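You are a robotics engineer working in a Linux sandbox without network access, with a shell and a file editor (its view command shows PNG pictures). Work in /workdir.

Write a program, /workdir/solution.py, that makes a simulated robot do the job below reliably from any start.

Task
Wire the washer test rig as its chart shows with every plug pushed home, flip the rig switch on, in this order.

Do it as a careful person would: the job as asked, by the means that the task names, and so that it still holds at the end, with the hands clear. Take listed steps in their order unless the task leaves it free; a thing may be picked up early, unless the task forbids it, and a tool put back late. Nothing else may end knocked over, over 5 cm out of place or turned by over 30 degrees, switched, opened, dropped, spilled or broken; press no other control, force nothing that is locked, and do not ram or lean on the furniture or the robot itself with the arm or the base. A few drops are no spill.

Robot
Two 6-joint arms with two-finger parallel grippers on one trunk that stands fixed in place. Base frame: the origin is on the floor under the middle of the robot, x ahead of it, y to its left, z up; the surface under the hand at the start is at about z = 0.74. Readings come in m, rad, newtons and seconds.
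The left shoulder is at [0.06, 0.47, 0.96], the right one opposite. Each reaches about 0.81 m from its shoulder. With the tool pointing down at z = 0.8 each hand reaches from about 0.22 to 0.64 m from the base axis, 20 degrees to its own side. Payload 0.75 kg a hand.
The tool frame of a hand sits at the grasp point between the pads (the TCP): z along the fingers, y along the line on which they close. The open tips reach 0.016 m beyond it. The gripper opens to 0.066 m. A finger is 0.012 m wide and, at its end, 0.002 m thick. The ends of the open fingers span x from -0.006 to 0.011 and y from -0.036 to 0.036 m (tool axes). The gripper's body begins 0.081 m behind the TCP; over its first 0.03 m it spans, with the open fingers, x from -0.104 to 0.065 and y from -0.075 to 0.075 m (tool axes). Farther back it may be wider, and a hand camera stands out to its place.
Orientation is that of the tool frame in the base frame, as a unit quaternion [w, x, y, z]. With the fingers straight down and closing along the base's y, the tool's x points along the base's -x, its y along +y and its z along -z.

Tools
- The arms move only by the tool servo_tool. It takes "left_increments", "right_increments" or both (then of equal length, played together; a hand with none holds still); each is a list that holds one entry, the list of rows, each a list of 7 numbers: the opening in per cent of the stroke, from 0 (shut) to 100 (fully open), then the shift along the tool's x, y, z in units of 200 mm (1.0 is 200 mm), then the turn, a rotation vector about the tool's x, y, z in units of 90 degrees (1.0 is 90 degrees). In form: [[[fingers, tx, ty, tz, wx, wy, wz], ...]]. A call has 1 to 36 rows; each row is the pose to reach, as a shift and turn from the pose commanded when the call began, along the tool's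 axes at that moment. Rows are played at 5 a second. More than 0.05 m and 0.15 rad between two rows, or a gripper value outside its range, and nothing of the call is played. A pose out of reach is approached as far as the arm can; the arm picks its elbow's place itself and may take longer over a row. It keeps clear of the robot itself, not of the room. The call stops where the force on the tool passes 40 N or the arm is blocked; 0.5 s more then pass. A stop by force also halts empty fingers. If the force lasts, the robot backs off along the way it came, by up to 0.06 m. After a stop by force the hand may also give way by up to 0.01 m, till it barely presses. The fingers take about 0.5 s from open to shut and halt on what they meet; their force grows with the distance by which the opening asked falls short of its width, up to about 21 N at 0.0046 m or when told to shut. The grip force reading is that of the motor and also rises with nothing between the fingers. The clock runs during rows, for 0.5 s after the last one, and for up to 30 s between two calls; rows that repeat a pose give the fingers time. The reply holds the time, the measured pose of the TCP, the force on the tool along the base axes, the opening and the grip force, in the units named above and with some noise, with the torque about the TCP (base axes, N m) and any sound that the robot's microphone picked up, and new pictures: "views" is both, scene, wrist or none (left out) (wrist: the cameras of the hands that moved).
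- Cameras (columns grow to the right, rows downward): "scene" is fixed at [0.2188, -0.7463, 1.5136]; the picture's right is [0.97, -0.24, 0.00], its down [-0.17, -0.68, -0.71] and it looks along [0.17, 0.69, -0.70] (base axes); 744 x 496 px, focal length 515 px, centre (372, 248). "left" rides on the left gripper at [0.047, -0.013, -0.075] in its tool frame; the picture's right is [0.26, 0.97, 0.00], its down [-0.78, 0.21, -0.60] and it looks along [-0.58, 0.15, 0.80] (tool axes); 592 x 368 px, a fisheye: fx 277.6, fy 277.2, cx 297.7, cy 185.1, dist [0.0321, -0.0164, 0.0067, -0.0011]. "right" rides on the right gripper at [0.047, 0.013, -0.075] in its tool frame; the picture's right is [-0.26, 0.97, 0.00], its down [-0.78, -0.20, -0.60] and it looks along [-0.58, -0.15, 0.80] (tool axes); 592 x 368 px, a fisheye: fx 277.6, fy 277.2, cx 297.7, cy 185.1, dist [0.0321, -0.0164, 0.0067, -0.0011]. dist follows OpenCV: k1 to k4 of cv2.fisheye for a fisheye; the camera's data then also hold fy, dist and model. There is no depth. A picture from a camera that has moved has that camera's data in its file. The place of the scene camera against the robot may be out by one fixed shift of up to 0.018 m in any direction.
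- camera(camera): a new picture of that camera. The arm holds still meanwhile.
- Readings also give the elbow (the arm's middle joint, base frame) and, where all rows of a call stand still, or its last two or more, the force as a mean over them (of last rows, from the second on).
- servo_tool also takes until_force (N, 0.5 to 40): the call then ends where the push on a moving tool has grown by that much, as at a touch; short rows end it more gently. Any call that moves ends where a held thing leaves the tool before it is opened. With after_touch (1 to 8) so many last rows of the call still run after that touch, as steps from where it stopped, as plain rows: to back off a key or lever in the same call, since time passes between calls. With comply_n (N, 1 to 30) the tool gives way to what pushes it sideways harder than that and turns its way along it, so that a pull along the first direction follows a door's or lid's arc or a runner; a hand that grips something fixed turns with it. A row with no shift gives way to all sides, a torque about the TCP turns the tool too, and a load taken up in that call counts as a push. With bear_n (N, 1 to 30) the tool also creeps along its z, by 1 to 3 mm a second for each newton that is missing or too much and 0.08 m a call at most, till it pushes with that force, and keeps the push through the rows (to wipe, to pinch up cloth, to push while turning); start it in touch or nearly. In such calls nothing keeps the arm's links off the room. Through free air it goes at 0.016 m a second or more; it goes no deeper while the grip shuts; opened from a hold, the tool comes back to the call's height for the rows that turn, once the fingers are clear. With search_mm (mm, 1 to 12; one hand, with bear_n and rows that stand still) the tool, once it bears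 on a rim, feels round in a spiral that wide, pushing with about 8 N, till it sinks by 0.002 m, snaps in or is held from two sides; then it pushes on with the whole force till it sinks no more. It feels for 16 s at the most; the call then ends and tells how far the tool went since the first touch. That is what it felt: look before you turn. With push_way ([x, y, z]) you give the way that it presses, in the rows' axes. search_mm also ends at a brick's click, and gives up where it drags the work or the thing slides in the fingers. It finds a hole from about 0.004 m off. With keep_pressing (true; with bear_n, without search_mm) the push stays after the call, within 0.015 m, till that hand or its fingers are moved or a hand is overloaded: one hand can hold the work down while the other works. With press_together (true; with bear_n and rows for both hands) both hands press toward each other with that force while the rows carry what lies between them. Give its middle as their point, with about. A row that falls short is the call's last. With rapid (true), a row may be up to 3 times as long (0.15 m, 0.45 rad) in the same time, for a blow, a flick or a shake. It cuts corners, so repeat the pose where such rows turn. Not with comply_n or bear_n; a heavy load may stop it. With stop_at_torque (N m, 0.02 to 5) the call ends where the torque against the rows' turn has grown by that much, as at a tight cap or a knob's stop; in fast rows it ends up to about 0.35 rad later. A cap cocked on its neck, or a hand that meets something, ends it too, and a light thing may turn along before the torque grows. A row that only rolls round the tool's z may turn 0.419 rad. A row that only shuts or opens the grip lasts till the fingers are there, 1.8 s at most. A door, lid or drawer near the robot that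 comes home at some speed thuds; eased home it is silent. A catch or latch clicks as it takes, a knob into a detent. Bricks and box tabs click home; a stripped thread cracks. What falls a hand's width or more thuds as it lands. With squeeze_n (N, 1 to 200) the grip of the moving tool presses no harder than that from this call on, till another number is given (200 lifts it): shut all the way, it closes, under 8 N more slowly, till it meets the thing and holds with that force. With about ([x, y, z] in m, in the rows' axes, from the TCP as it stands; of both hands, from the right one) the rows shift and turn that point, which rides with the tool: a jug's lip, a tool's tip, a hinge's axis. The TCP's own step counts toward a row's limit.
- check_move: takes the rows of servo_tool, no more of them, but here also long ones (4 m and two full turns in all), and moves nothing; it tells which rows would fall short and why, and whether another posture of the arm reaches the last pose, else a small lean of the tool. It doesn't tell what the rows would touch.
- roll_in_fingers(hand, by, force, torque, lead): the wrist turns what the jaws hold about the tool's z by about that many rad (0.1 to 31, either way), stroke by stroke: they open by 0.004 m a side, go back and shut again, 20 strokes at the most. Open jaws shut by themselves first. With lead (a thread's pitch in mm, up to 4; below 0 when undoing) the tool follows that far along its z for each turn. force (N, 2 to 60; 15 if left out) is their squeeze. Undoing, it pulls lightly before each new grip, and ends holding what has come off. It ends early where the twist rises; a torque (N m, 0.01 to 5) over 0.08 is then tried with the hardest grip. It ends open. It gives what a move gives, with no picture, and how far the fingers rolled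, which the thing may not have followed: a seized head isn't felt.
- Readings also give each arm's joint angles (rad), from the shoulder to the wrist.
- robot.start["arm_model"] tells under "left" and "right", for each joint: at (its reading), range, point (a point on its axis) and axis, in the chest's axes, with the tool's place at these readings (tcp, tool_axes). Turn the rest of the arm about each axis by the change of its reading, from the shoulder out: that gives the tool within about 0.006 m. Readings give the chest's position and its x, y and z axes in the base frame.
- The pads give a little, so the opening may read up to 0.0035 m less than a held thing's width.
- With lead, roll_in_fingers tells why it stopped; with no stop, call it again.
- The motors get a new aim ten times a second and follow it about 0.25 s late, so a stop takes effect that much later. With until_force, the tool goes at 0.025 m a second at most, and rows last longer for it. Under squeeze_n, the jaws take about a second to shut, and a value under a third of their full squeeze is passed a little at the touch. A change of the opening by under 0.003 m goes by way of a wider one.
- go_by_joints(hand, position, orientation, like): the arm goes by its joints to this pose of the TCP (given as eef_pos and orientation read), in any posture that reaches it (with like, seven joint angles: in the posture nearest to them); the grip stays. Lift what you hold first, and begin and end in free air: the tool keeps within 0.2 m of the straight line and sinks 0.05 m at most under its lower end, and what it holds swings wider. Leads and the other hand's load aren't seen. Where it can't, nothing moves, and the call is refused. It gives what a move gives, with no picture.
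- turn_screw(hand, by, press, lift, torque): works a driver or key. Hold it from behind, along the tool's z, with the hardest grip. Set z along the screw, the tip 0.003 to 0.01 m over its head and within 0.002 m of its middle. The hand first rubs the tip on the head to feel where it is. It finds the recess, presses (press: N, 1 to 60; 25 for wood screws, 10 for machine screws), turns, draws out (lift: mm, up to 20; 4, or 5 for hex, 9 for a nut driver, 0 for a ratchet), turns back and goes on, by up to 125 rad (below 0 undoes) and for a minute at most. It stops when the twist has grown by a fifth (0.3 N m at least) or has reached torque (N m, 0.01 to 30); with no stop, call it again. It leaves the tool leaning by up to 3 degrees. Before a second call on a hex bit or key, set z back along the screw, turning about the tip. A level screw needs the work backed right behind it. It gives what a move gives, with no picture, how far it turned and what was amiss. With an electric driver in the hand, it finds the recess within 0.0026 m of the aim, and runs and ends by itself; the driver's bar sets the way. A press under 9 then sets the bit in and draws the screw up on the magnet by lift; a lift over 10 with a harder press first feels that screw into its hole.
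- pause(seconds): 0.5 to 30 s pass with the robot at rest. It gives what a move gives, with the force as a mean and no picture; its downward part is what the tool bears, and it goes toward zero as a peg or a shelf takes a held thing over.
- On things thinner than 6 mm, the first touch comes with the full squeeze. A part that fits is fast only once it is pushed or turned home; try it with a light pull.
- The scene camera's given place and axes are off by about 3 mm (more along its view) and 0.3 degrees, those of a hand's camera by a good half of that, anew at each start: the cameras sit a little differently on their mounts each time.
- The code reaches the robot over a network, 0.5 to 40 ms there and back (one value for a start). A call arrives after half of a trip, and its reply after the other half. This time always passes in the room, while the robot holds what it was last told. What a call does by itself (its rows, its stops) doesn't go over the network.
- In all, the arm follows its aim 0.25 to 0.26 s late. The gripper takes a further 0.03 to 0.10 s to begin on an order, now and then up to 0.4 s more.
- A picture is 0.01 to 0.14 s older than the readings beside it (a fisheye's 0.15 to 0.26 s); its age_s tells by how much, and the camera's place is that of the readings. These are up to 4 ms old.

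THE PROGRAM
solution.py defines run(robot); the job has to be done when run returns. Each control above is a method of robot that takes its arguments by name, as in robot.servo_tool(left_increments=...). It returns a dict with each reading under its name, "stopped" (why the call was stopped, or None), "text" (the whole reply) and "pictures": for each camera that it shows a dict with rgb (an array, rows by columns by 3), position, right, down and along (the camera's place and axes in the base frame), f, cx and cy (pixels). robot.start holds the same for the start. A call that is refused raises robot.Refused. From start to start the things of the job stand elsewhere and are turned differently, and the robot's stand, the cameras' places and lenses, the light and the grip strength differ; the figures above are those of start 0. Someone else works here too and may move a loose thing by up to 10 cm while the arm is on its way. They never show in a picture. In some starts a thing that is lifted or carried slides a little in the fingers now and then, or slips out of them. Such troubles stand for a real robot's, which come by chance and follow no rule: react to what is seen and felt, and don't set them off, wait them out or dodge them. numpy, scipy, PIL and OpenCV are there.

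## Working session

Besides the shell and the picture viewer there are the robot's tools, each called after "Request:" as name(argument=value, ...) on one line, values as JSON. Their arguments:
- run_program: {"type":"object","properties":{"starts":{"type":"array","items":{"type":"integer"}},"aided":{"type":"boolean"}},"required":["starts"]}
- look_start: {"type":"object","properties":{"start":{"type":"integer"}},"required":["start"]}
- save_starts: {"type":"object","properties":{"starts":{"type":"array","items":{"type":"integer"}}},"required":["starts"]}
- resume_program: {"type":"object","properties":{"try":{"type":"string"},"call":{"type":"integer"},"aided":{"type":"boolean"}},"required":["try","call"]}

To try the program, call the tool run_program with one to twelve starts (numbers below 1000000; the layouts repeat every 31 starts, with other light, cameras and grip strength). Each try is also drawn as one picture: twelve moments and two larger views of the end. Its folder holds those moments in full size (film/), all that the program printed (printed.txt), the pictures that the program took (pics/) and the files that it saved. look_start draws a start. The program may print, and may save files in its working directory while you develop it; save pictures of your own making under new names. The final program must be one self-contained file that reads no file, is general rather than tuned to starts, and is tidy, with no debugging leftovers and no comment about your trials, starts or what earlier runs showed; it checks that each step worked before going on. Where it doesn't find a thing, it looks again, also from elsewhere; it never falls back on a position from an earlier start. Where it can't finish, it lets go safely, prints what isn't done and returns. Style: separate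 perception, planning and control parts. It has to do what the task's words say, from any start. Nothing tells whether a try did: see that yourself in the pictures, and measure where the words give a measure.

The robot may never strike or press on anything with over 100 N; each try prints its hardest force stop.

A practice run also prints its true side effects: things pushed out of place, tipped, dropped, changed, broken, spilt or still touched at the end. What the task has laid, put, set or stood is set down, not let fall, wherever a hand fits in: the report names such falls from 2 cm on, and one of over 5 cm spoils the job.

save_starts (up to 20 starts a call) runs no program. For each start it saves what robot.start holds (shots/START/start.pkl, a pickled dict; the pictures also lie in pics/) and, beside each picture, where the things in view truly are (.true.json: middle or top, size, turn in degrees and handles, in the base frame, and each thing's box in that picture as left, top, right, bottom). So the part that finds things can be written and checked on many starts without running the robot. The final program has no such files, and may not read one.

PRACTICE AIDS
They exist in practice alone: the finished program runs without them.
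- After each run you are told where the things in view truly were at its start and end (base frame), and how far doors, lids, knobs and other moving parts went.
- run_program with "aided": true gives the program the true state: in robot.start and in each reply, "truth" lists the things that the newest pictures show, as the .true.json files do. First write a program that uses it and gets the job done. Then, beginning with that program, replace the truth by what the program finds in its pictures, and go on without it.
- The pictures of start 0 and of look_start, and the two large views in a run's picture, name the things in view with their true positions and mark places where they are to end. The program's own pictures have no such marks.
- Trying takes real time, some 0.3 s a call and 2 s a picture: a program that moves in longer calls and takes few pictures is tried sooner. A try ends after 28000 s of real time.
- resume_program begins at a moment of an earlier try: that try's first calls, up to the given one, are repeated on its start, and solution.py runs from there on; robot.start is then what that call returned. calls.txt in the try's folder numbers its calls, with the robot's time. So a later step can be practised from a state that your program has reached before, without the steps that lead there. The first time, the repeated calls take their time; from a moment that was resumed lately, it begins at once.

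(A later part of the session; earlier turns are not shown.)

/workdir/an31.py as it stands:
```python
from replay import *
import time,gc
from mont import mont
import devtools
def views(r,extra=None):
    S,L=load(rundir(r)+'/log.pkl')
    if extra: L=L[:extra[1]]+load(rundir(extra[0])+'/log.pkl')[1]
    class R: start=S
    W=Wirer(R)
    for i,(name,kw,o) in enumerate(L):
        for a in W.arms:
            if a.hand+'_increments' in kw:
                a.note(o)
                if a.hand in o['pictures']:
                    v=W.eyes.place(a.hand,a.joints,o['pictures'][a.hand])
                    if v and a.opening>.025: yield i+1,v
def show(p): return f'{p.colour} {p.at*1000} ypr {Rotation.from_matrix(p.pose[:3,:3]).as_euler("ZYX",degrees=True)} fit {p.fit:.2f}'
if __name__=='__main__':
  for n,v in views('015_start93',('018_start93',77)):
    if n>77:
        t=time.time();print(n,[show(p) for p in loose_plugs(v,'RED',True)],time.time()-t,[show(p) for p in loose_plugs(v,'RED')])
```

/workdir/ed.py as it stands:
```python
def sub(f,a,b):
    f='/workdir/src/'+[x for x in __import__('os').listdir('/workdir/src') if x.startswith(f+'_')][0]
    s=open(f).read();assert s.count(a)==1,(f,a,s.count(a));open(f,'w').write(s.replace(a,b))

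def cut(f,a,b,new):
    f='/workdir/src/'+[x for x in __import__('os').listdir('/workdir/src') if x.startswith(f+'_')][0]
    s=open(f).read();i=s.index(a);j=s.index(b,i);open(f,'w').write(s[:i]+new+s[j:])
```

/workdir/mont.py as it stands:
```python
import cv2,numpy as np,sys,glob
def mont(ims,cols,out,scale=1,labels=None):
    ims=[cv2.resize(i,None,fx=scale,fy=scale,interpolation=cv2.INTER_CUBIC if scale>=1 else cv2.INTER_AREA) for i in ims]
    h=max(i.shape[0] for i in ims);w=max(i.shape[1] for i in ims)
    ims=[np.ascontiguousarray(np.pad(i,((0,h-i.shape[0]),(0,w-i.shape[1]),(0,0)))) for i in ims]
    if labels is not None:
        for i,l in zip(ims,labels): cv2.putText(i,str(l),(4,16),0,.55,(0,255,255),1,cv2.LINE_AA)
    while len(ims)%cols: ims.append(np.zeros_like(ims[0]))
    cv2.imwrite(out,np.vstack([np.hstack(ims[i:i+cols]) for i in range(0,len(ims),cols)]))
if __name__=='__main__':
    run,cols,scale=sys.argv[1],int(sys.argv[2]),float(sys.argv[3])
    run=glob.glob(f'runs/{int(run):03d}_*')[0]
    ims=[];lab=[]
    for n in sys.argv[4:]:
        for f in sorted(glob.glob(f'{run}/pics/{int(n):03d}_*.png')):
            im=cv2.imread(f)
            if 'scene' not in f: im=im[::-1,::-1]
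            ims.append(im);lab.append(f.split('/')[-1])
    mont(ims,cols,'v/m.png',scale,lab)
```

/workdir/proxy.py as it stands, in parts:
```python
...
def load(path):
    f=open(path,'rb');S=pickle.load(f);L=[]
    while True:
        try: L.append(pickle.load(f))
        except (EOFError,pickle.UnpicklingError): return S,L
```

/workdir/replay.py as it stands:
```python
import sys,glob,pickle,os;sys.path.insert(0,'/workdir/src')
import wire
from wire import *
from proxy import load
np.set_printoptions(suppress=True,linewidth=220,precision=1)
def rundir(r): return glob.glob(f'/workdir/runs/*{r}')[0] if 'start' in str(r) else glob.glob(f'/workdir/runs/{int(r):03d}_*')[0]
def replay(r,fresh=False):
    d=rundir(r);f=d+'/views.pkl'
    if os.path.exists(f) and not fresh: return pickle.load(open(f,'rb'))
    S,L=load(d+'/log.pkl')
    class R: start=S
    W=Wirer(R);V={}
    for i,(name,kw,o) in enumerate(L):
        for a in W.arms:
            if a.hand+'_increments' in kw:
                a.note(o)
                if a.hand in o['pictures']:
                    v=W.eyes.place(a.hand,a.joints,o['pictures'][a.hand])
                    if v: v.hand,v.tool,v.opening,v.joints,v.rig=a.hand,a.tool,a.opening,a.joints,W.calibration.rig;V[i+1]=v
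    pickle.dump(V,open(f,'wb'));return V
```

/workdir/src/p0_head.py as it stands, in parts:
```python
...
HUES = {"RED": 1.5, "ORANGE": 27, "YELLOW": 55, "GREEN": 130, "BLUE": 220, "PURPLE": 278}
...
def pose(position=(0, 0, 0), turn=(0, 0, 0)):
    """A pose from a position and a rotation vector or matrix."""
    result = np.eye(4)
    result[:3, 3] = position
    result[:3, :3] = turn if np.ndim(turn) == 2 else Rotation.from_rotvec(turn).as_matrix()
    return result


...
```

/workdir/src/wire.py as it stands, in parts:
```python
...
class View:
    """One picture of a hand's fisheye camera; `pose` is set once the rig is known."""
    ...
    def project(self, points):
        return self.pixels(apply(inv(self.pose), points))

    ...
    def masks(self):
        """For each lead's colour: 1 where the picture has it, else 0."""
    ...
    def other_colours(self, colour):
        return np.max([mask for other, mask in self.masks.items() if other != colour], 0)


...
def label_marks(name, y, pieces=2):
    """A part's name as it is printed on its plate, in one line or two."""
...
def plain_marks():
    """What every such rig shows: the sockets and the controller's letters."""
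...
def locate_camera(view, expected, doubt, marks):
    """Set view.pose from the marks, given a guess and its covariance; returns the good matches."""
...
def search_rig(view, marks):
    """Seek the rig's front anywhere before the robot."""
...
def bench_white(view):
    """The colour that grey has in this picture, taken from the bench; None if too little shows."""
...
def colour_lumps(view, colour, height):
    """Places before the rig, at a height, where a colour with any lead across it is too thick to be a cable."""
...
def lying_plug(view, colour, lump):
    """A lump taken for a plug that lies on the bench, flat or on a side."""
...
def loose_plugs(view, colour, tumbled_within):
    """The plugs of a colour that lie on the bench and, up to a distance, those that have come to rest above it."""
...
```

View /workdir/v/m.png

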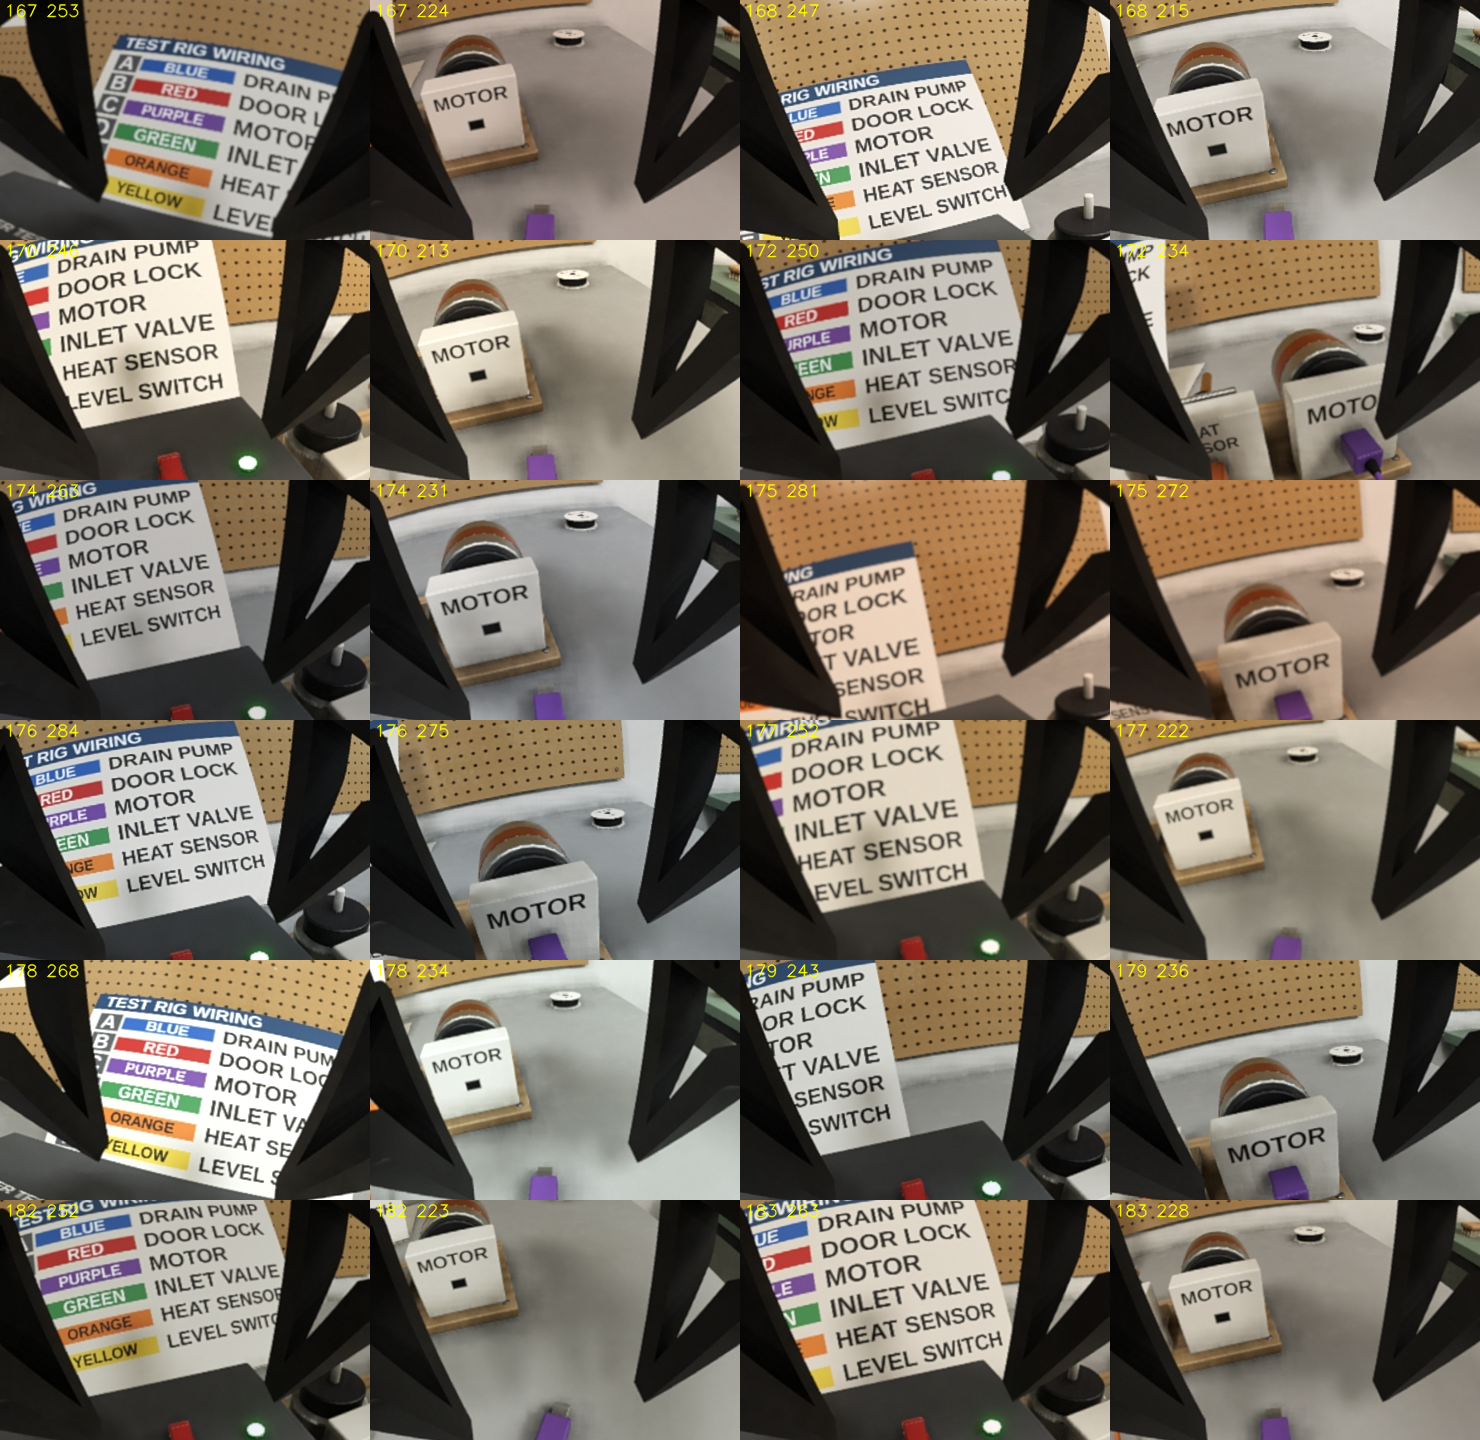

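```bash
cd /workdir; cat > fin.py <<'E'
import sys,glob,json,cv2,numpy as np
from mont import mont
ims=[];lab=[]
for d in sorted(glob.glob(f'runs/{int(sys.argv[1]):03d}_*')):
    fs=sorted(f for f in glob.glob(d+'/pics/*.png') if 'scene' not in f)
    ys=[json.load(open(f[:-4]+'.json'))['position'][1] for f in fs]
    motor=[f for f,y in zip(fs,ys) if y<ys[-1]-0.25][-1]
    for f,x in ((fs[-1],20),(motor,130)):
        ims.append(np.ascontiguousarray(cv2.imread(f)[::-1,::-1][158:368,x:x+(440 if x<50 else 300)]));lab.append(d.split('start')[1]+' '+f.split('/')[-1][:3])
ims=[np.hstack(ims[i:i+2]) for i in range(0,len(ims),2)]
mont(ims,2,'v/m.png',1,lab[::2])
E
python3 fin.py 40
```

```text
(no output)
```

View /workdir/v/m.png

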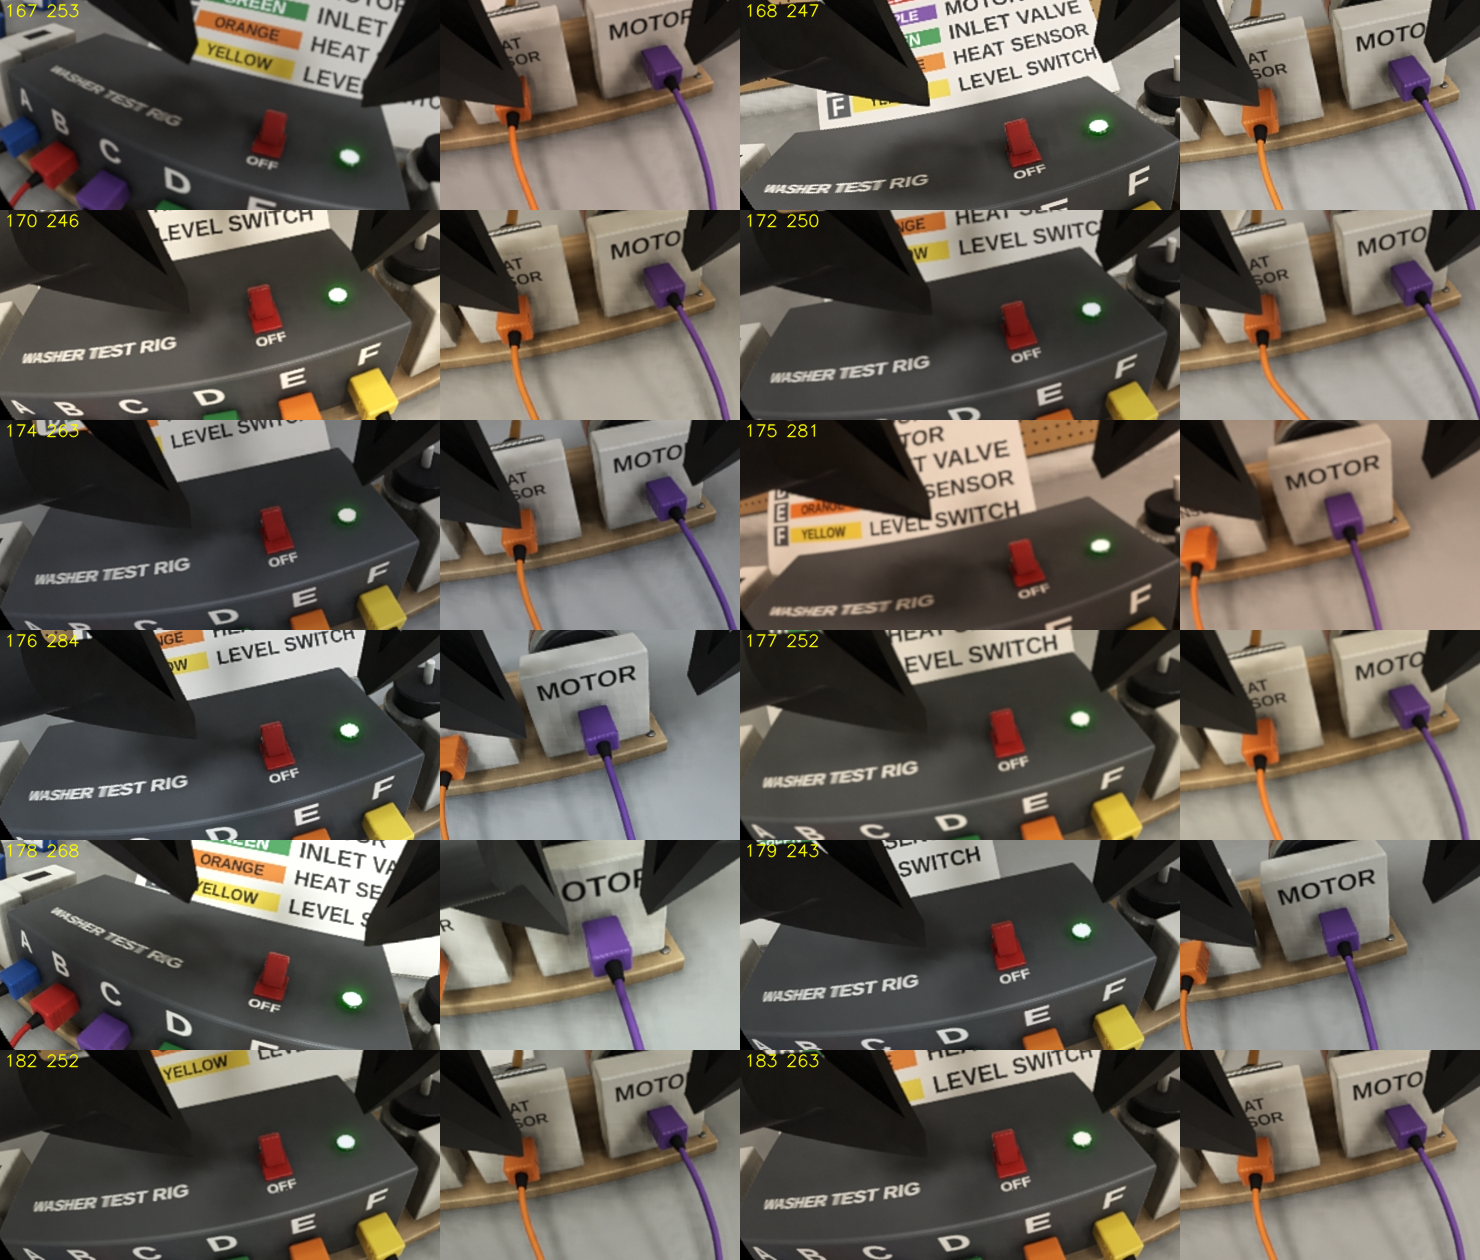

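```bash
cd /workdir; cat runs/040_start176/printed.txt; python3 - <<'E'
import glob,json
d='runs/040_start176'
for f in sorted(glob.glob(d+'/pics/*.json')):
    if 'scene' in f: continue
    j=json.load(open(f));print(f.split('/')[-1][:5],[round(x,2) for x in j['position']],end='; ')
E
sed -n 1,5p runs/040_start176/calls.txt
```

```text
Setback: the RED plug isn't where it was.
Setback: the RED plug isn't where it was.
Setback: the RED plug isn't where it was.
Done: every plug is home and the rig is switched on.
000_l [0.25, 0.18, 1.17]; 000_r [0.23, -0.08, 1.16]; 002_l [0.28, 0.19, 0.99]; 004_l [0.3, 0.01, 0.91]; 006_l [0.28, -0.01, 1.05]; 007_l [0.32, 0.06, 0.98]; 009_l [0.32, 0.23, 0.98]; 010_l [0.32, 0.41, 0.99]; 013_r [0.28, -0.19, 0.99]; 014_r [0.31, -0.02, 0.9]; 016_r [0.32, -0.07, 0.99]; 017_r [0.32, -0.24, 0.99]; 019_r [0.32, -0.41, 0.99]; 021_l [0.33, 0.02, 0.91]; 023_l [0.34, -0.0, 0.85]; 030_l [0.42, 0.09, 0.85]; 040_l [0.43, 0.08, 0.89]; 041_l [0.31, -0.06, 0.89]; 043_l [0.34, -0.05, 0.83]; 050_l [0.41, 0.0, 0.83]; 063_l [0.41, -0.0, 0.87]; 066_r [0.33, -0.09, 0.91]; 067_r [0.34, -0.09, 0.85]; 072_r [0.42, -0.05, 0.85]; 087_r [0.43, -0.05, 0.9]; 088_r [0.33, -0.15, 0.92]; 089_r [0.35, -0.13, 0.85]; 094_r [0.42, -0.1, 0.85]; 103_r [0.43, -0.09, 0.9]; 104_r [0.3, -0.33, 0.91]; 106_r [0.37, -0.24, 0.86]; 113_r [0.42, -0.18, 0.85]; 121_r [0.43, -0.18, 0.89]; 122_r [0.3, -0.37, 0.92]; 123_r [0.34, -0.32, 0.85]; 129_r [0.42, -0.28, 0.85]; 137_r [0.43, -0.28, 0.89]; 140_l [0.35, 0.07, 0.91]; 141_l [0.33, 0.06, 0.81]; 146_l [0.35, 0.06, 0.8]; 150_l [0.4, -0.04, 0.82]; 159_l [0.39, -0.05, 0.86]; 160_l [0.28, 0.12, 0.91]; 162_l [0.34, 0.06, 0.85]; 164_l [0.31, 0.06, 0.98]; 165_l [0.32, 0.23, 0.99]; 167_r [0.35, -0.43, 0.92]; 169_r [0.4, -0.39, 0.86]; 173_r [0.43, -0.38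, 0.85]; 180_r [0.44, -0.38, 0.89]; 182_l [0.32, 0.08, 0.91]; 183_l [0.33, 0.06, 0.85]; 185_l [0.31, 0.06, 0.98]; 187_l [0.32, 0.23, 0.99]; 188_l [0.32, 0.08, 0.91]; 189_l [0.34, 0.06, 0.85]; 191_l [0.31, 0.06, 0.98]; 192_l [0.29, 0.42, 0.93]; 193_l [0.28, 0.38, 0.86]; 198_l [0.43, 0.38, 0.85]; 207_l [0.44, 0.38, 0.9]; 208_l [0.34, 0.33, 0.91]; 209_l [0.38, 0.27, 0.85]; 215_l [0.42, 0.28, 0.85]; 223_l [0.43, 0.27, 0.89]; 224_l [0.28, 0.26, 0.91]; 225_l [0.37, 0.25, 0.86]; 230_l [0.38, 0.25, 0.83]; 234_l [0.38, 0.26, 0.82]; 235_l [0.42, 0.17, 0.85]; 246_l [0.44, 0.18, 0.9]; 247_l [0.32, 0.08, 0.91]; 248_l [0.38, 0.02, 0.85]; 252_l [0.39, 0.03, 0.82]; 256_l [0.39, 0.03, 0.81]; 259_l [0.42, 0.05, 0.84]; 267_l [0.43, 0.04, 0.89]; 268_l [0.39, 0.33, 0.91]; 269_l [0.39, 0.13, 0.91]; 270_l [0.39, 0.0, 0.91]; 273_r [0.4, -0.08, 0.91]; 274_r [0.4, -0.23, 0.92]; 275_r [0.4, -0.39, 0.91]; 276_r [0.46, -0.05, 0.94]; 284_r [0.46, -0.05, 0.94]; 1 2.8 s servo_tool
2 5.1 s servo_tool
3 10.5 s servo_tool
4 13.2 s servo_tool
5 18.4 s servo_tool
```

```bash
cd /workdir; python3 mont.py 40 3 0.8 >/dev/null 2>&1; python3 - <<'E'
import cv2,numpy as np
from mont import mont
ns=['160_left','162_left','164_left','182_left','183_left','188_left','189_left','247_left','248_left']
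mont([np.ascontiguousarray(cv2.imread(f'runs/040_start176/pics/{n}.png')[::-1,::-1]) for n in ns],3,'v/m.png',0.85,ns)
E
```

```text
(no output)
```

View /workdir/v/m.png

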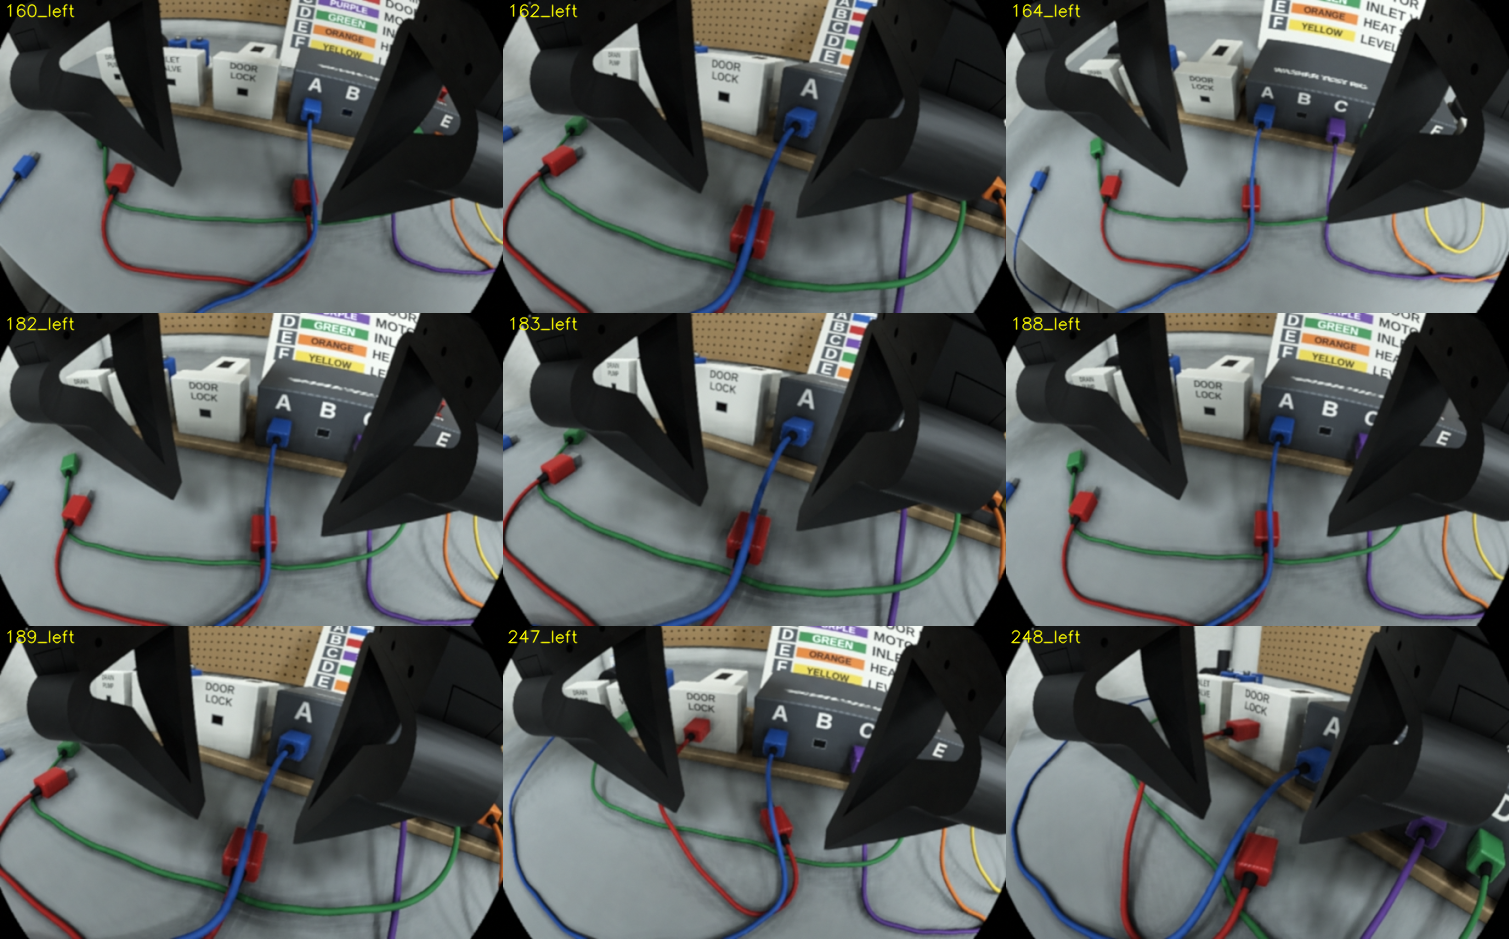

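```bash
cd /workdir; cat runs/040_start176/pics/162_left.json | head -c 700; cat > an51.py <<'E'
from an31 import *
import json
def placed(run,n,prev=None):
    f=f'runs/{run}/pics/{n}';j=json.load(open(f+'.json'));j['rgb']=cv2.imread(f+'.png')[...,::-1].copy()
    v=View(j);marks=plain_marks()+label_marks('DOOR LOCK',.195)
    m=search_rig(v,marks) if prev is None else locate_camera(v,prev.pose@inv(prev.read)@v.read,np.diag([0.006]*3+[0.03]*3)**2,marks)
    v.white=bench_white(v);print(n,len(m.points),v.pose[:3,3]*1000);return v
V={}
a=placed('040_start176','164_left');V['164']=a
for n in ('160','162','182','183','188','189'): V[n]=placed('040_start176',n+'_left',a)
pickle.dump(V,open('v176.pkl','wb'))
for n,v in V.items():
    print(n,'lumps',[np.round(l*1000) for l in colour_lumps(v,'RED',0.010)],[show(lying_plug(v,'RED',l)) for l in colour_lumps(v,'RED',0.010)],len(loose_plugs(v,'RED',.22)))
E
python3 an51.py
```

```text
{"position": [0.3375, 0.06, 0.8501], "right": [-0.4001, 0.9107, -0.1032], "down": [0.3768, 0.2661, 0.8872], "along": [0.8355, 0.316, -0.4496], "f": 277.6, "cx": 297.7, "cy": 185.1, "fy": 277.2, "dist": [0.0321, -0.0164, 0.0067, -0.0011], "model": "fisheye", "age_s": 0.225}164_left 10 [-220.9   67.8  244.9]
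160_left 10 [-254.3  127.8  174.1]
162_left 6 [-196.    69.6  111.6]
182_left 9 [-212.1   91.5  170.9]
183_left 6 [-198.5   67.1  110.1]
188_left 10 [-216.3   90.7  173.8]
189_left 6 [-195.8   69.5  108.9]
164 lumps [array([-142.,  280.,   10.])] ['RED [-143.1  280.4    7.5] ypr [13.7  0.7 -0.6] fit 0.98'] 1
160 lumps [array([-143.,  279.,   10.]), array([-104.,  107.,   10.])] ['RED [-142.8  280.9    7.4] ypr [13.2  0.1 -1.1] fit 0.95', 'RED [-107.5  102.4    8.6] ypr [13.6  0.3  1.4] fit 0.77'] 2
162 lumps [array([-142.,  279.,   10.])] ['RED [-142.6  284.3    7.9] ypr [12.1 -0.7 -1.4] fit 0.95'] 1
182 lumps [array([-139.,  280.,   10.]), array([-110.,  106.,   10.])] ['RED [-143.2  281.2    7.8] ypr [13.5  0.3  0.2] fit 0.97', 'RED [-106.8  102.4    7.7] ypr [13.5  0.1  0.5] fit 0.93'] 2
183 lumps [array([-141.,  280.,   10.])] ['RED [-143.   283.8    8.3] ypr [12.2 -0.7 -1. ] fit 0.95'] 1
188 lumps [array([-140.,  280.,   10.]), array([-117.,  105.,   10.])] ['RED [-143.   281.6    7.6] ypr [13.8  0.5 -0.8] fit 0.96', 'RED [-106.8  102.4    7.7] ypr [13.3 -0.7  0.3] fit 0.94'] 2
189 lumps [array([-142.,  279.,   10.])] ['RED [-142.5  284.4    7.9] ypr [10.9 -1.  -0.5] fit 0.98'] 1
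```

```bash
cd /workdir; cat > an52.py <<'E'
from an31 import *
V=pickle.load(open('v176.pkl','rb'));ims=[];lab=[]
pal={c:cv2.cvtColor(np.float32([[[h,1,1]]]),cv2.COLOR_HSV2BGR)[0,0]*255 for c,h in HUES.items()}
for n in ('162','183','189','164'):
    v=V[n];c=v.project(np.array([-.107,.102,.008])).astype(int);x,y=np.clip(c,[50,50],[592-50,368-50])
    m=np.zeros(v.rgb.shape,np.uint8)
    for k in HUES: m[v.masks[k]>0]=pal[k]
    bridged=cv2.morphologyEx(v.masks['RED'],cv2.MORPH_CLOSE,np.ones((15,15)))
    b=np.maximum(v.masks['RED'],bridged*v.other_colours('RED'))
    for im in (v.rgb[...,::-1],m,np.uint8(np.dstack([bridged*255,b*255,b*255]))):
        ims.append(cv2.resize(np.ascontiguousarray(im[y-50:y+50,x-50:x+50][::-1,::-1]),None,fx=2.4,fy=2.4,interpolation=cv2.INTER_NEAREST));lab.append(n)
    print(n,show(lying_plug(v,'RED',np.array([-.107,.102,.01]))))
mont(ims,6,'v/m.png',1,lab)
E
python3 an52.py
```

```text
162 RED [-108.1  103.     8.8] ypr [13.1  1.5 -0.7] fit 0.95
183 RED [-108.   102.9    9.2] ypr [13.1  1.5 -0.5] fit 0.91
189 RED [-108.3  102.9    9.3] ypr [13.6  1.4 -0.9] fit 0.92
164 RED [-106.9  102.1    7.9] ypr [13.7 -0.1 -0.6] fit 0.96
```

View /workdir/v/m.png

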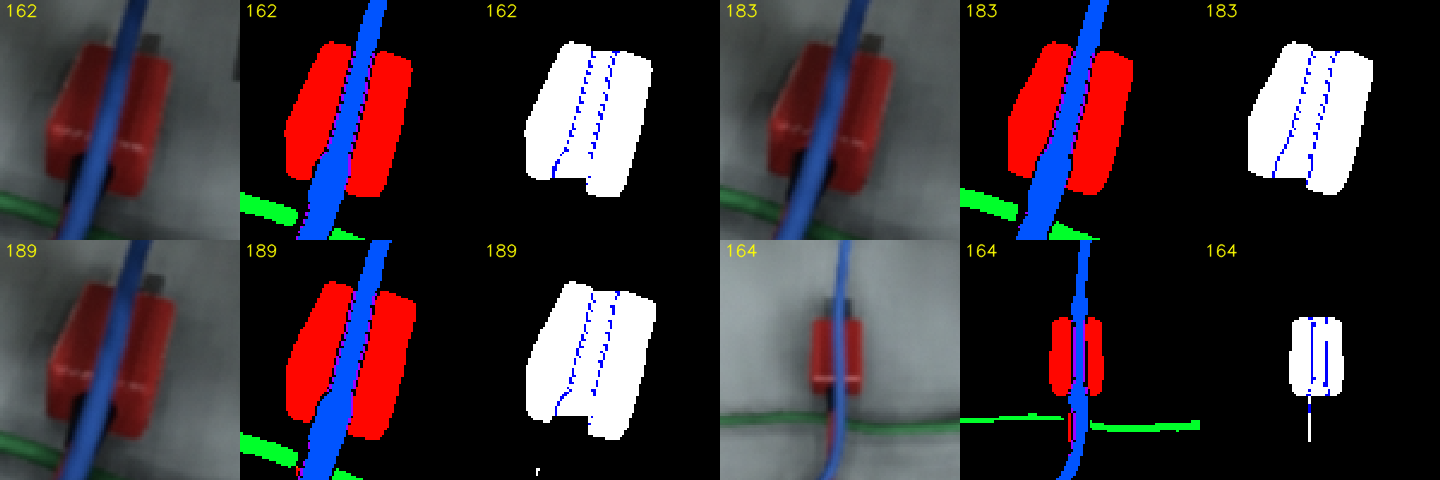

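```bash
cd /workdir; cp src/wire.py wire_v7.py; python3 - <<'E'
from ed import sub
sub('p3','''np.ones((15, 15)))
    mask = np.maximum(view.masks[colour], bridged * view.other_colours(colour))''','''np.ones((21, 21)))
    mask = np.maximum(view.masks[colour], bridged * cv2.dilate(view.other_colours(colour), np.ones((5, 5))))''')
E
sh build.sh; cat > an53.py <<'E'
from an31 import *
import wire_v7 as O
V=pickle.load(open('v176.pkl','rb'))
k=int(sys.argv[1])
if k==0:
    for n,v in V.items(): print(n,[show(p) for p in loose_plugs(v,'RED',.22)])
D=pickle.load(open('seen.pkl','rb'));t=[0,0];nl=[0,0]
for r,n,v,c,P,f in D[k::2]:
    v.grey=cv2.cvtColor(v.rgb,cv2.COLOR_RGB2GRAY).astype(np.float32);res=[]
    for i,M in enumerate((O,wire)):
        t0=time.time();res.append([p for cc in HUES for p in M.loose_plugs(v,cc,0.22*(cc==c)) if p.fit>(.5 if cc==c else .65)]);t[i]+=time.time()-t0
    a,b=res
    lost=[p for p in a if not any(q.colour==p.colour and norm(q.at-p.at)<.004 and q.pose[:3,0]@p.pose[:3,0]>.9 for q in b)]
    new=[p for p in b if not any(q.colour==p.colour and norm(q.at-p.at)<.004 and q.pose[:3,0]@p.pose[:3,0]>.9 for q in a)]
    if lost or new: print(r,n,c,'LOST',[show(p) for p in lost],'NEW',[show(p) for p in new])
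    v.grey=None;v.__dict__.pop('masks')
print(len(D[k::2]),t)
E
(python3 an53.py 0 > v/a.txt 2>&1 & python3 an53.py 1 > v/b.txt 2>&1; wait); cat v/a.txt v/b.txt
```

```text
164 ['RED [-143.1  280.4    7.5] ypr [13.7  0.7 -0.6] fit 0.98', 'RED [-106.8  102.1    7.8] ypr [13.7  0.4 -0.8] fit 0.96']
160 ['RED [-142.8  280.9    7.4] ypr [13.2  0.1 -1.1] fit 0.95', 'RED [-107.5  102.4    8.6] ypr [13.6  0.3  1.4] fit 0.77']
162 ['RED [-142.6  284.3    7.9] ypr [12.1 -0.7 -1.4] fit 0.95', 'RED [-107.9  103.1    8.6] ypr [13.1  1.3 -1. ] fit 0.95']
182 ['RED [-143.2  281.2    7.8] ypr [13.5  0.3  0.2] fit 0.97', 'RED [-106.7  102.4    7.6] ypr [13.4  0.2  0.5] fit 0.93']
183 ['RED [-143.   283.8    8.3] ypr [12.2 -0.7 -1. ] fit 0.95', 'RED [-108.   102.9    9.1] ypr [13.1  1.3 -1. ] fit 0.89']
188 ['RED [-143.   281.6    7.6] ypr [13.8  0.5 -0.8] fit 0.96', 'RED [-106.7  102.4    7.6] ypr [13.4 -0.8  0.2] fit 0.94']
189 ['RED [-142.5  284.4    7.9] ypr [10.9 -1.  -0.5] fit 0.98', 'RED [-108.4  102.9    9.3] ypr [13.6  1.4 -0.9] fit 0.93']
91 [33.00360679626465, 33.40771174430847]
015_start93 16 GREEN LOST [] NEW ['GREEN [-133.1  387.3    8.3] ypr [-85.3  -3.4   1.1] fit 0.59']
91 [29.964043378829956, 30.551945686340332]
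```

```bash
cd /workdir; cat > an54.py <<'E'
from an31 import *
import wire_v7 as O
cnt=0
for d in sorted(glob.glob('runs/039_*'))[int(sys.argv[1])::2]:
    for n,v in views(d[5:]):
        if n>40: break
        cnt+=1
        a,b=[[p for cc in HUES for p in M.loose_plugs(v,cc,0) if p.fit>.65] for M in (O,wire)]
        same=lambda p,L:any(q.colour==p.colour and norm(q.at-p.at)<.006 and q.pose[:3,0]@p.pose[:3,0]>.9 for q in L)
        lost=[p for p in a if not same(p,b)];new=[p for p in b if not same(p,a)]
        if lost or new: print(d[5:],n,'LOST',[show(p) for p in lost],'NEW',[show(p) for p in new],flush=True)
print(cnt)
E
(python3 an54.py 0 > v/a.txt 2>&1 & python3 an54.py 1 > v/b.txt 2>&1; wait); cat v/a.txt v/b.txt; cp src/wire.py solution.py
```

```text
87
88
```

Request:
run_program(starts=[176,207])

```text
start 176: the program ran to its end; ended at 440 s after 245 calls; force stops 0; side effects: none; picture: runs/041_start176/film.png
truly, at the start (base frame, m): blue lead middle [0.274, 0.211, 0.73]; blue plug middle [0.438, 0.039, 0.748], turned -79.0 degrees; blue plug middle [0.36, 0.432, 0.748], turned -80.0 degrees; green lead middle [0.369, 0.228, 0.743]; green plug middle [0.466, 0.082, 0.748], turned -90.0 degrees; green plug middle [0.468, 0.372, 0.748], turned -90.0 degrees; red lead middle [0.319, 0.223, 0.744]; red plug middle [0.395, 0.14, 0.748], turned -85.0 degrees; red plug middle [0.38, 0.319, 0.748], turned -85.0 degrees; yellow lead middle [0.358, -0.237, 0.743]; yellow plug middle [0.442, -0.161, 0.748], turned -100.0 degrees; yellow plug middle [0.41, -0.338, 0.748], turned -100.0 degrees; orange lead middle [0.321, -0.24, 0.744]; orange plug middle [0.432, -0.099, 0.748], turned -88.0 degrees; orange plug middle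 [0.413, -0.387, 0.748], turned -93.0 degrees; purple lead middle [0.342, -0.248, 0.743]
truly, at the end (base frame, m): blue lead middle [0.381, 0.237, 0.754]; blue plug middle [0.526, 0.11, 0.786], turned -90.0 degrees; blue plug middle [0.526, 0.395, 0.786], turned -90.0 degrees; green lead middle [0.439, 0.138, 0.761]; green plug middle [0.526, 0.295, 0.786], turned -90.0 degrees; red lead middle [0.449, 0.13, 0.773]; red plug middle [0.526, 0.066, 0.786], turned -90.0 degrees; red plug middle [0.526, 0.195, 0.786], turned -90.0 degrees; yellow lead middle [0.445, -0.153, 0.771]; yellow plug middle [0.526, -0.11, 0.786], turned -90.0 degrees; orange lead middle [0.417, -0.181, 0.761]; orange plug middle [0.525, -0.066, 0.786], turned -90.0 degrees; orange plug middle [0.525, -0.295, 0.786], turned -90.0 degrees; purple lead middle [0.405, -0.186, 0.754]; purple plug middle [0.526, 0.022, 0.786], turned -90.0 degrees; purple plug middle [0.526, -0.395, 0.786], turned -90.0 degrees
Setback: the ORANGE plug didn't go into E.
Done: every plug is home and the rig is switched on.

start 207: the program ran to its end; ended at 404 s after 220 calls; force stops 0; side effects: none; picture: runs/041_start207/film.png
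truly, at the start (base frame, m): blue lead middle [0.274, 0.211, 0.73]; blue plug middle [0.438, 0.039, 0.748], turned -79.0 degrees; blue plug middle [0.36, 0.432, 0.748], turned -80.0 degrees; green lead middle [0.369, 0.228, 0.743]; green plug middle [0.466, 0.082, 0.748], turned -90.0 degrees; green plug middle [0.468, 0.372, 0.748], turned -90.0 degrees; red lead middle [0.319, 0.223, 0.744]; red plug middle [0.395, 0.14, 0.748], turned -85.0 degrees; red plug middle [0.38, 0.319, 0.748], turned -85.0 degrees; yellow lead middle [0.358, -0.237, 0.743]; yellow plug middle [0.442, -0.161, 0.748], turned -100.0 degrees; yellow plug middle [0.41, -0.338, 0.748], turned -100.0 degrees; orange lead middle [0.321, -0.24, 0.744]; orange plug middle [0.432, -0.099, 0.748], turned -88.0 degrees; orange plug middle [0.413, -0.387, 0.748], turned -93.0 degrees; purple lead middle [0.342, -0.248, 0.743]
truly, at the end (base frame, m): blue lead middle [0.38, 0.238, 0.755]; blue plug middle [0.526, 0.11, 0.786], turned -90.0 degrees; blue plug middle [0.526, 0.395, 0.786], turned -90.0 degrees; green lead middle [0.439, 0.137, 0.761]; green plug middle [0.526, -0.022, 0.786], turned -90.0 degrees; green plug middle [0.526, 0.295, 0.786], turned -90.0 degrees; red lead middle [0.448, 0.13, 0.774]; red plug middle [0.526, 0.066, 0.786], turned -90.0 degrees; red plug middle [0.526, 0.195, 0.786], turned -90.0 degrees; yellow lead middle [0.445, -0.153, 0.77]; yellow plug middle [0.525, -0.11, 0.786], turned -90.0 degrees; yellow plug middle [0.526, -0.195, 0.786], turned -90.0 degrees; orange lead middle [0.417, -0.182, 0.76]; orange plug middle [0.526, -0.066, 0.786], turned -90.0 degrees; orange plug middle [0.525, -0.295, 0.786], turned -90.0 degrees; purple lead middle [0.405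, -0.19, 0.754]
Setback: the PURPLE plug didn't go into MOTOR.
Done: every plug is home and the rig is switched on.
```

```bash
cd /workdir; python3 summ.py 41; grep -B9 -A3 TROUBLE runs/041*/log.txt | cut -d- -f2- | cut -c1-130
```

```text
== runs/041_start176  244  436  557 
  55 ORANGE E | held 0.802 [   2.2   -0.4   -8.9   -7.6 -470.    13.6] marks 8
  60 ORANGE E | TROUBLE the ORANGE plug didn't go into E
  63 GREEN D | plan left 4.8 45 0.004 0 [-14. -22.  46.]
  67 GREEN D | stroke [-86.7  82.3  20.5] [-88.8  92.   20.5] [ 1.6 -0.4  1.5] [ 3.4 -8.4 -5.9]
 105 RED B | stroke [-105.4  108.    19.7] [-101.5   86.5   19.7] [ 2.1 -0.6 -0.1] [-5.4 10.   2.9]
 191 YELLOW LEVEL SWITCH | down [ 1.4  2.9 -1.1] [-3.9 -1.4  3.5]
 230 PURPLE MOTOR | inspect E 0.993 [-2.2  0.4  0.9 13.   2.5  0.4]
  max push 35 near 39 snaps 12
== runs/041_start207  219  400  524 
  34 PURPLE C | held 0.617 [-0.5  0.2  0.5  0.5 -7.  -7.8] marks 6
  43 GREEN D | plan left 4.7 45 0.004 0 [-14. -22.  46.]
  47 GREEN D | stroke [-86.3  81.9  20.1] [-88.2  91.8  20.1] [ 0.2 -1.3  0.8] [ 5.2 -7.6 -5.1]
  78 RED B | stroke [-105.2  109.2   18.6] [-101.4   90.7   18.6] [1.7 0.7 0.3] [-5.4  8.6  2.1]
 113 BLUE DRAIN PUMP | held 0.748 [ 3.7  0.4  0.9  2.7 -8.  13.5] marks 3
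 181 PURPLE MOTOR | held 0.853 [  -0.7   -0.2    0.2    0.8 -122.7    0.4] marks 1
 186 PURPLE MOTOR | TROUBLE the PURPLE plug didn't go into MOTOR
  max push 32 near 28 snaps 12
  48   97  112 wire ORANGE E [-107.8  -98.8    8.2] 2.6
  50  105  118   seen [-107.9  -99.3    7.9] 2.0 fit 0.989 up 1.000 marks 13
  50  105  118   plan right 0.050 25 0 0 [-14. -66.  46.]
  51  108  121   seen [-108.1  -99.3    7.9] 1.9 fit 0.972 up 1.000 marks 7
  51  108  121   room [19. 19.]
  52  110  122    near [-0.1 -1.5  1. ]
  53  111  122   down [-1.  -0.2  0.1] [-5.3 -7.1  3.8]
  54  112  123   shut 18.5
  55  115  129   held 0.802 [   2.2   -0.4   -8.9   -7.6 -470.    13.6] marks 8
runs/041_start176/log.txt:  60  123  141 TROUBLE the ORANGE plug didn't go into E
  60  123  141 order cost 0.941
  60  123  141 wire GREEN D [-72.9  83.2   7.4] -0.977
  63  132  149   seen [-73.5  81.8   7.4] 0.193 fit 0.962 up 1.000 marks 7
-
 175  316  431 wire PURPLE MOTOR [ -75.2 -443.4    7.7] -18.4
 176  319  434   seen [ -75. -443.    7.] -16.7 fit 0.983 up 1.000 marks 3
 176  319  434   plan right 1.0 20 0 -12 [ -14. -395.   46.]
 177  322  437   seen [ -75.4 -443.6    7. ] -18.1 fit 0.910 up 1.000 marks 0
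 177  322  437   room [19. 19.]
 178  323  438    near [-0.4 -1.4 -0.4]
 179  324  439   down [0.2 0.7 0.7] [-6.8  0.   4.4]
 180  325  440   shut 19.3
 181  329  448   held 0.853 [  -0.7   -0.2    0.2    0.8 -122.7    0.4] marks 1
runs/041_start207/log.txt: 186  338  461 TROUBLE the PURPLE plug didn't go into MOTOR
 186  338  461 order cost 0.000
 186  338  461 wire PURPLE MOTOR [ -73.4 -442.2    7.4] -25.7
 188  341  464   seen [ -72.3 -441.9    7. ] -25.2 fit 0.961 up 1.000 marks 3
```

```bash
cd /workdir; sh build.sh; awk 'length>120' src/clean.py; cp src/clean.py solution.py; rm -rf src_v8; cp -r src src_v8; md5sum solution.py; grep -c "dbg\|devtools" solution.py; ls runs | sed 's/.*start//' | sort -nu | tr '\n' ' '
```

```text
fa9cdbff49de3148c678480c1dc0781f  solution.py
0
0 1 2 3 4 5 14 22 35 36 41 54 62 63 64 68 69 70 71 73 74 75 77 80 93 94 95 96 97 98 99 100 101 102 103 104 105 106 107 108 109 110 111 112 113 114 115 116 117 118 119 120 121 122 123 124 125 126 127 128 129 130 131 132 133 134 135 136 137 138 139 140 141 142 143 144 145 146 147 148 149 150 151 152 153 154 155 156 157 158 159 160 162 163 164 166 167 168 170 172 174 175 176 177 178 179 180 181 182 183 207 211 212 
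```

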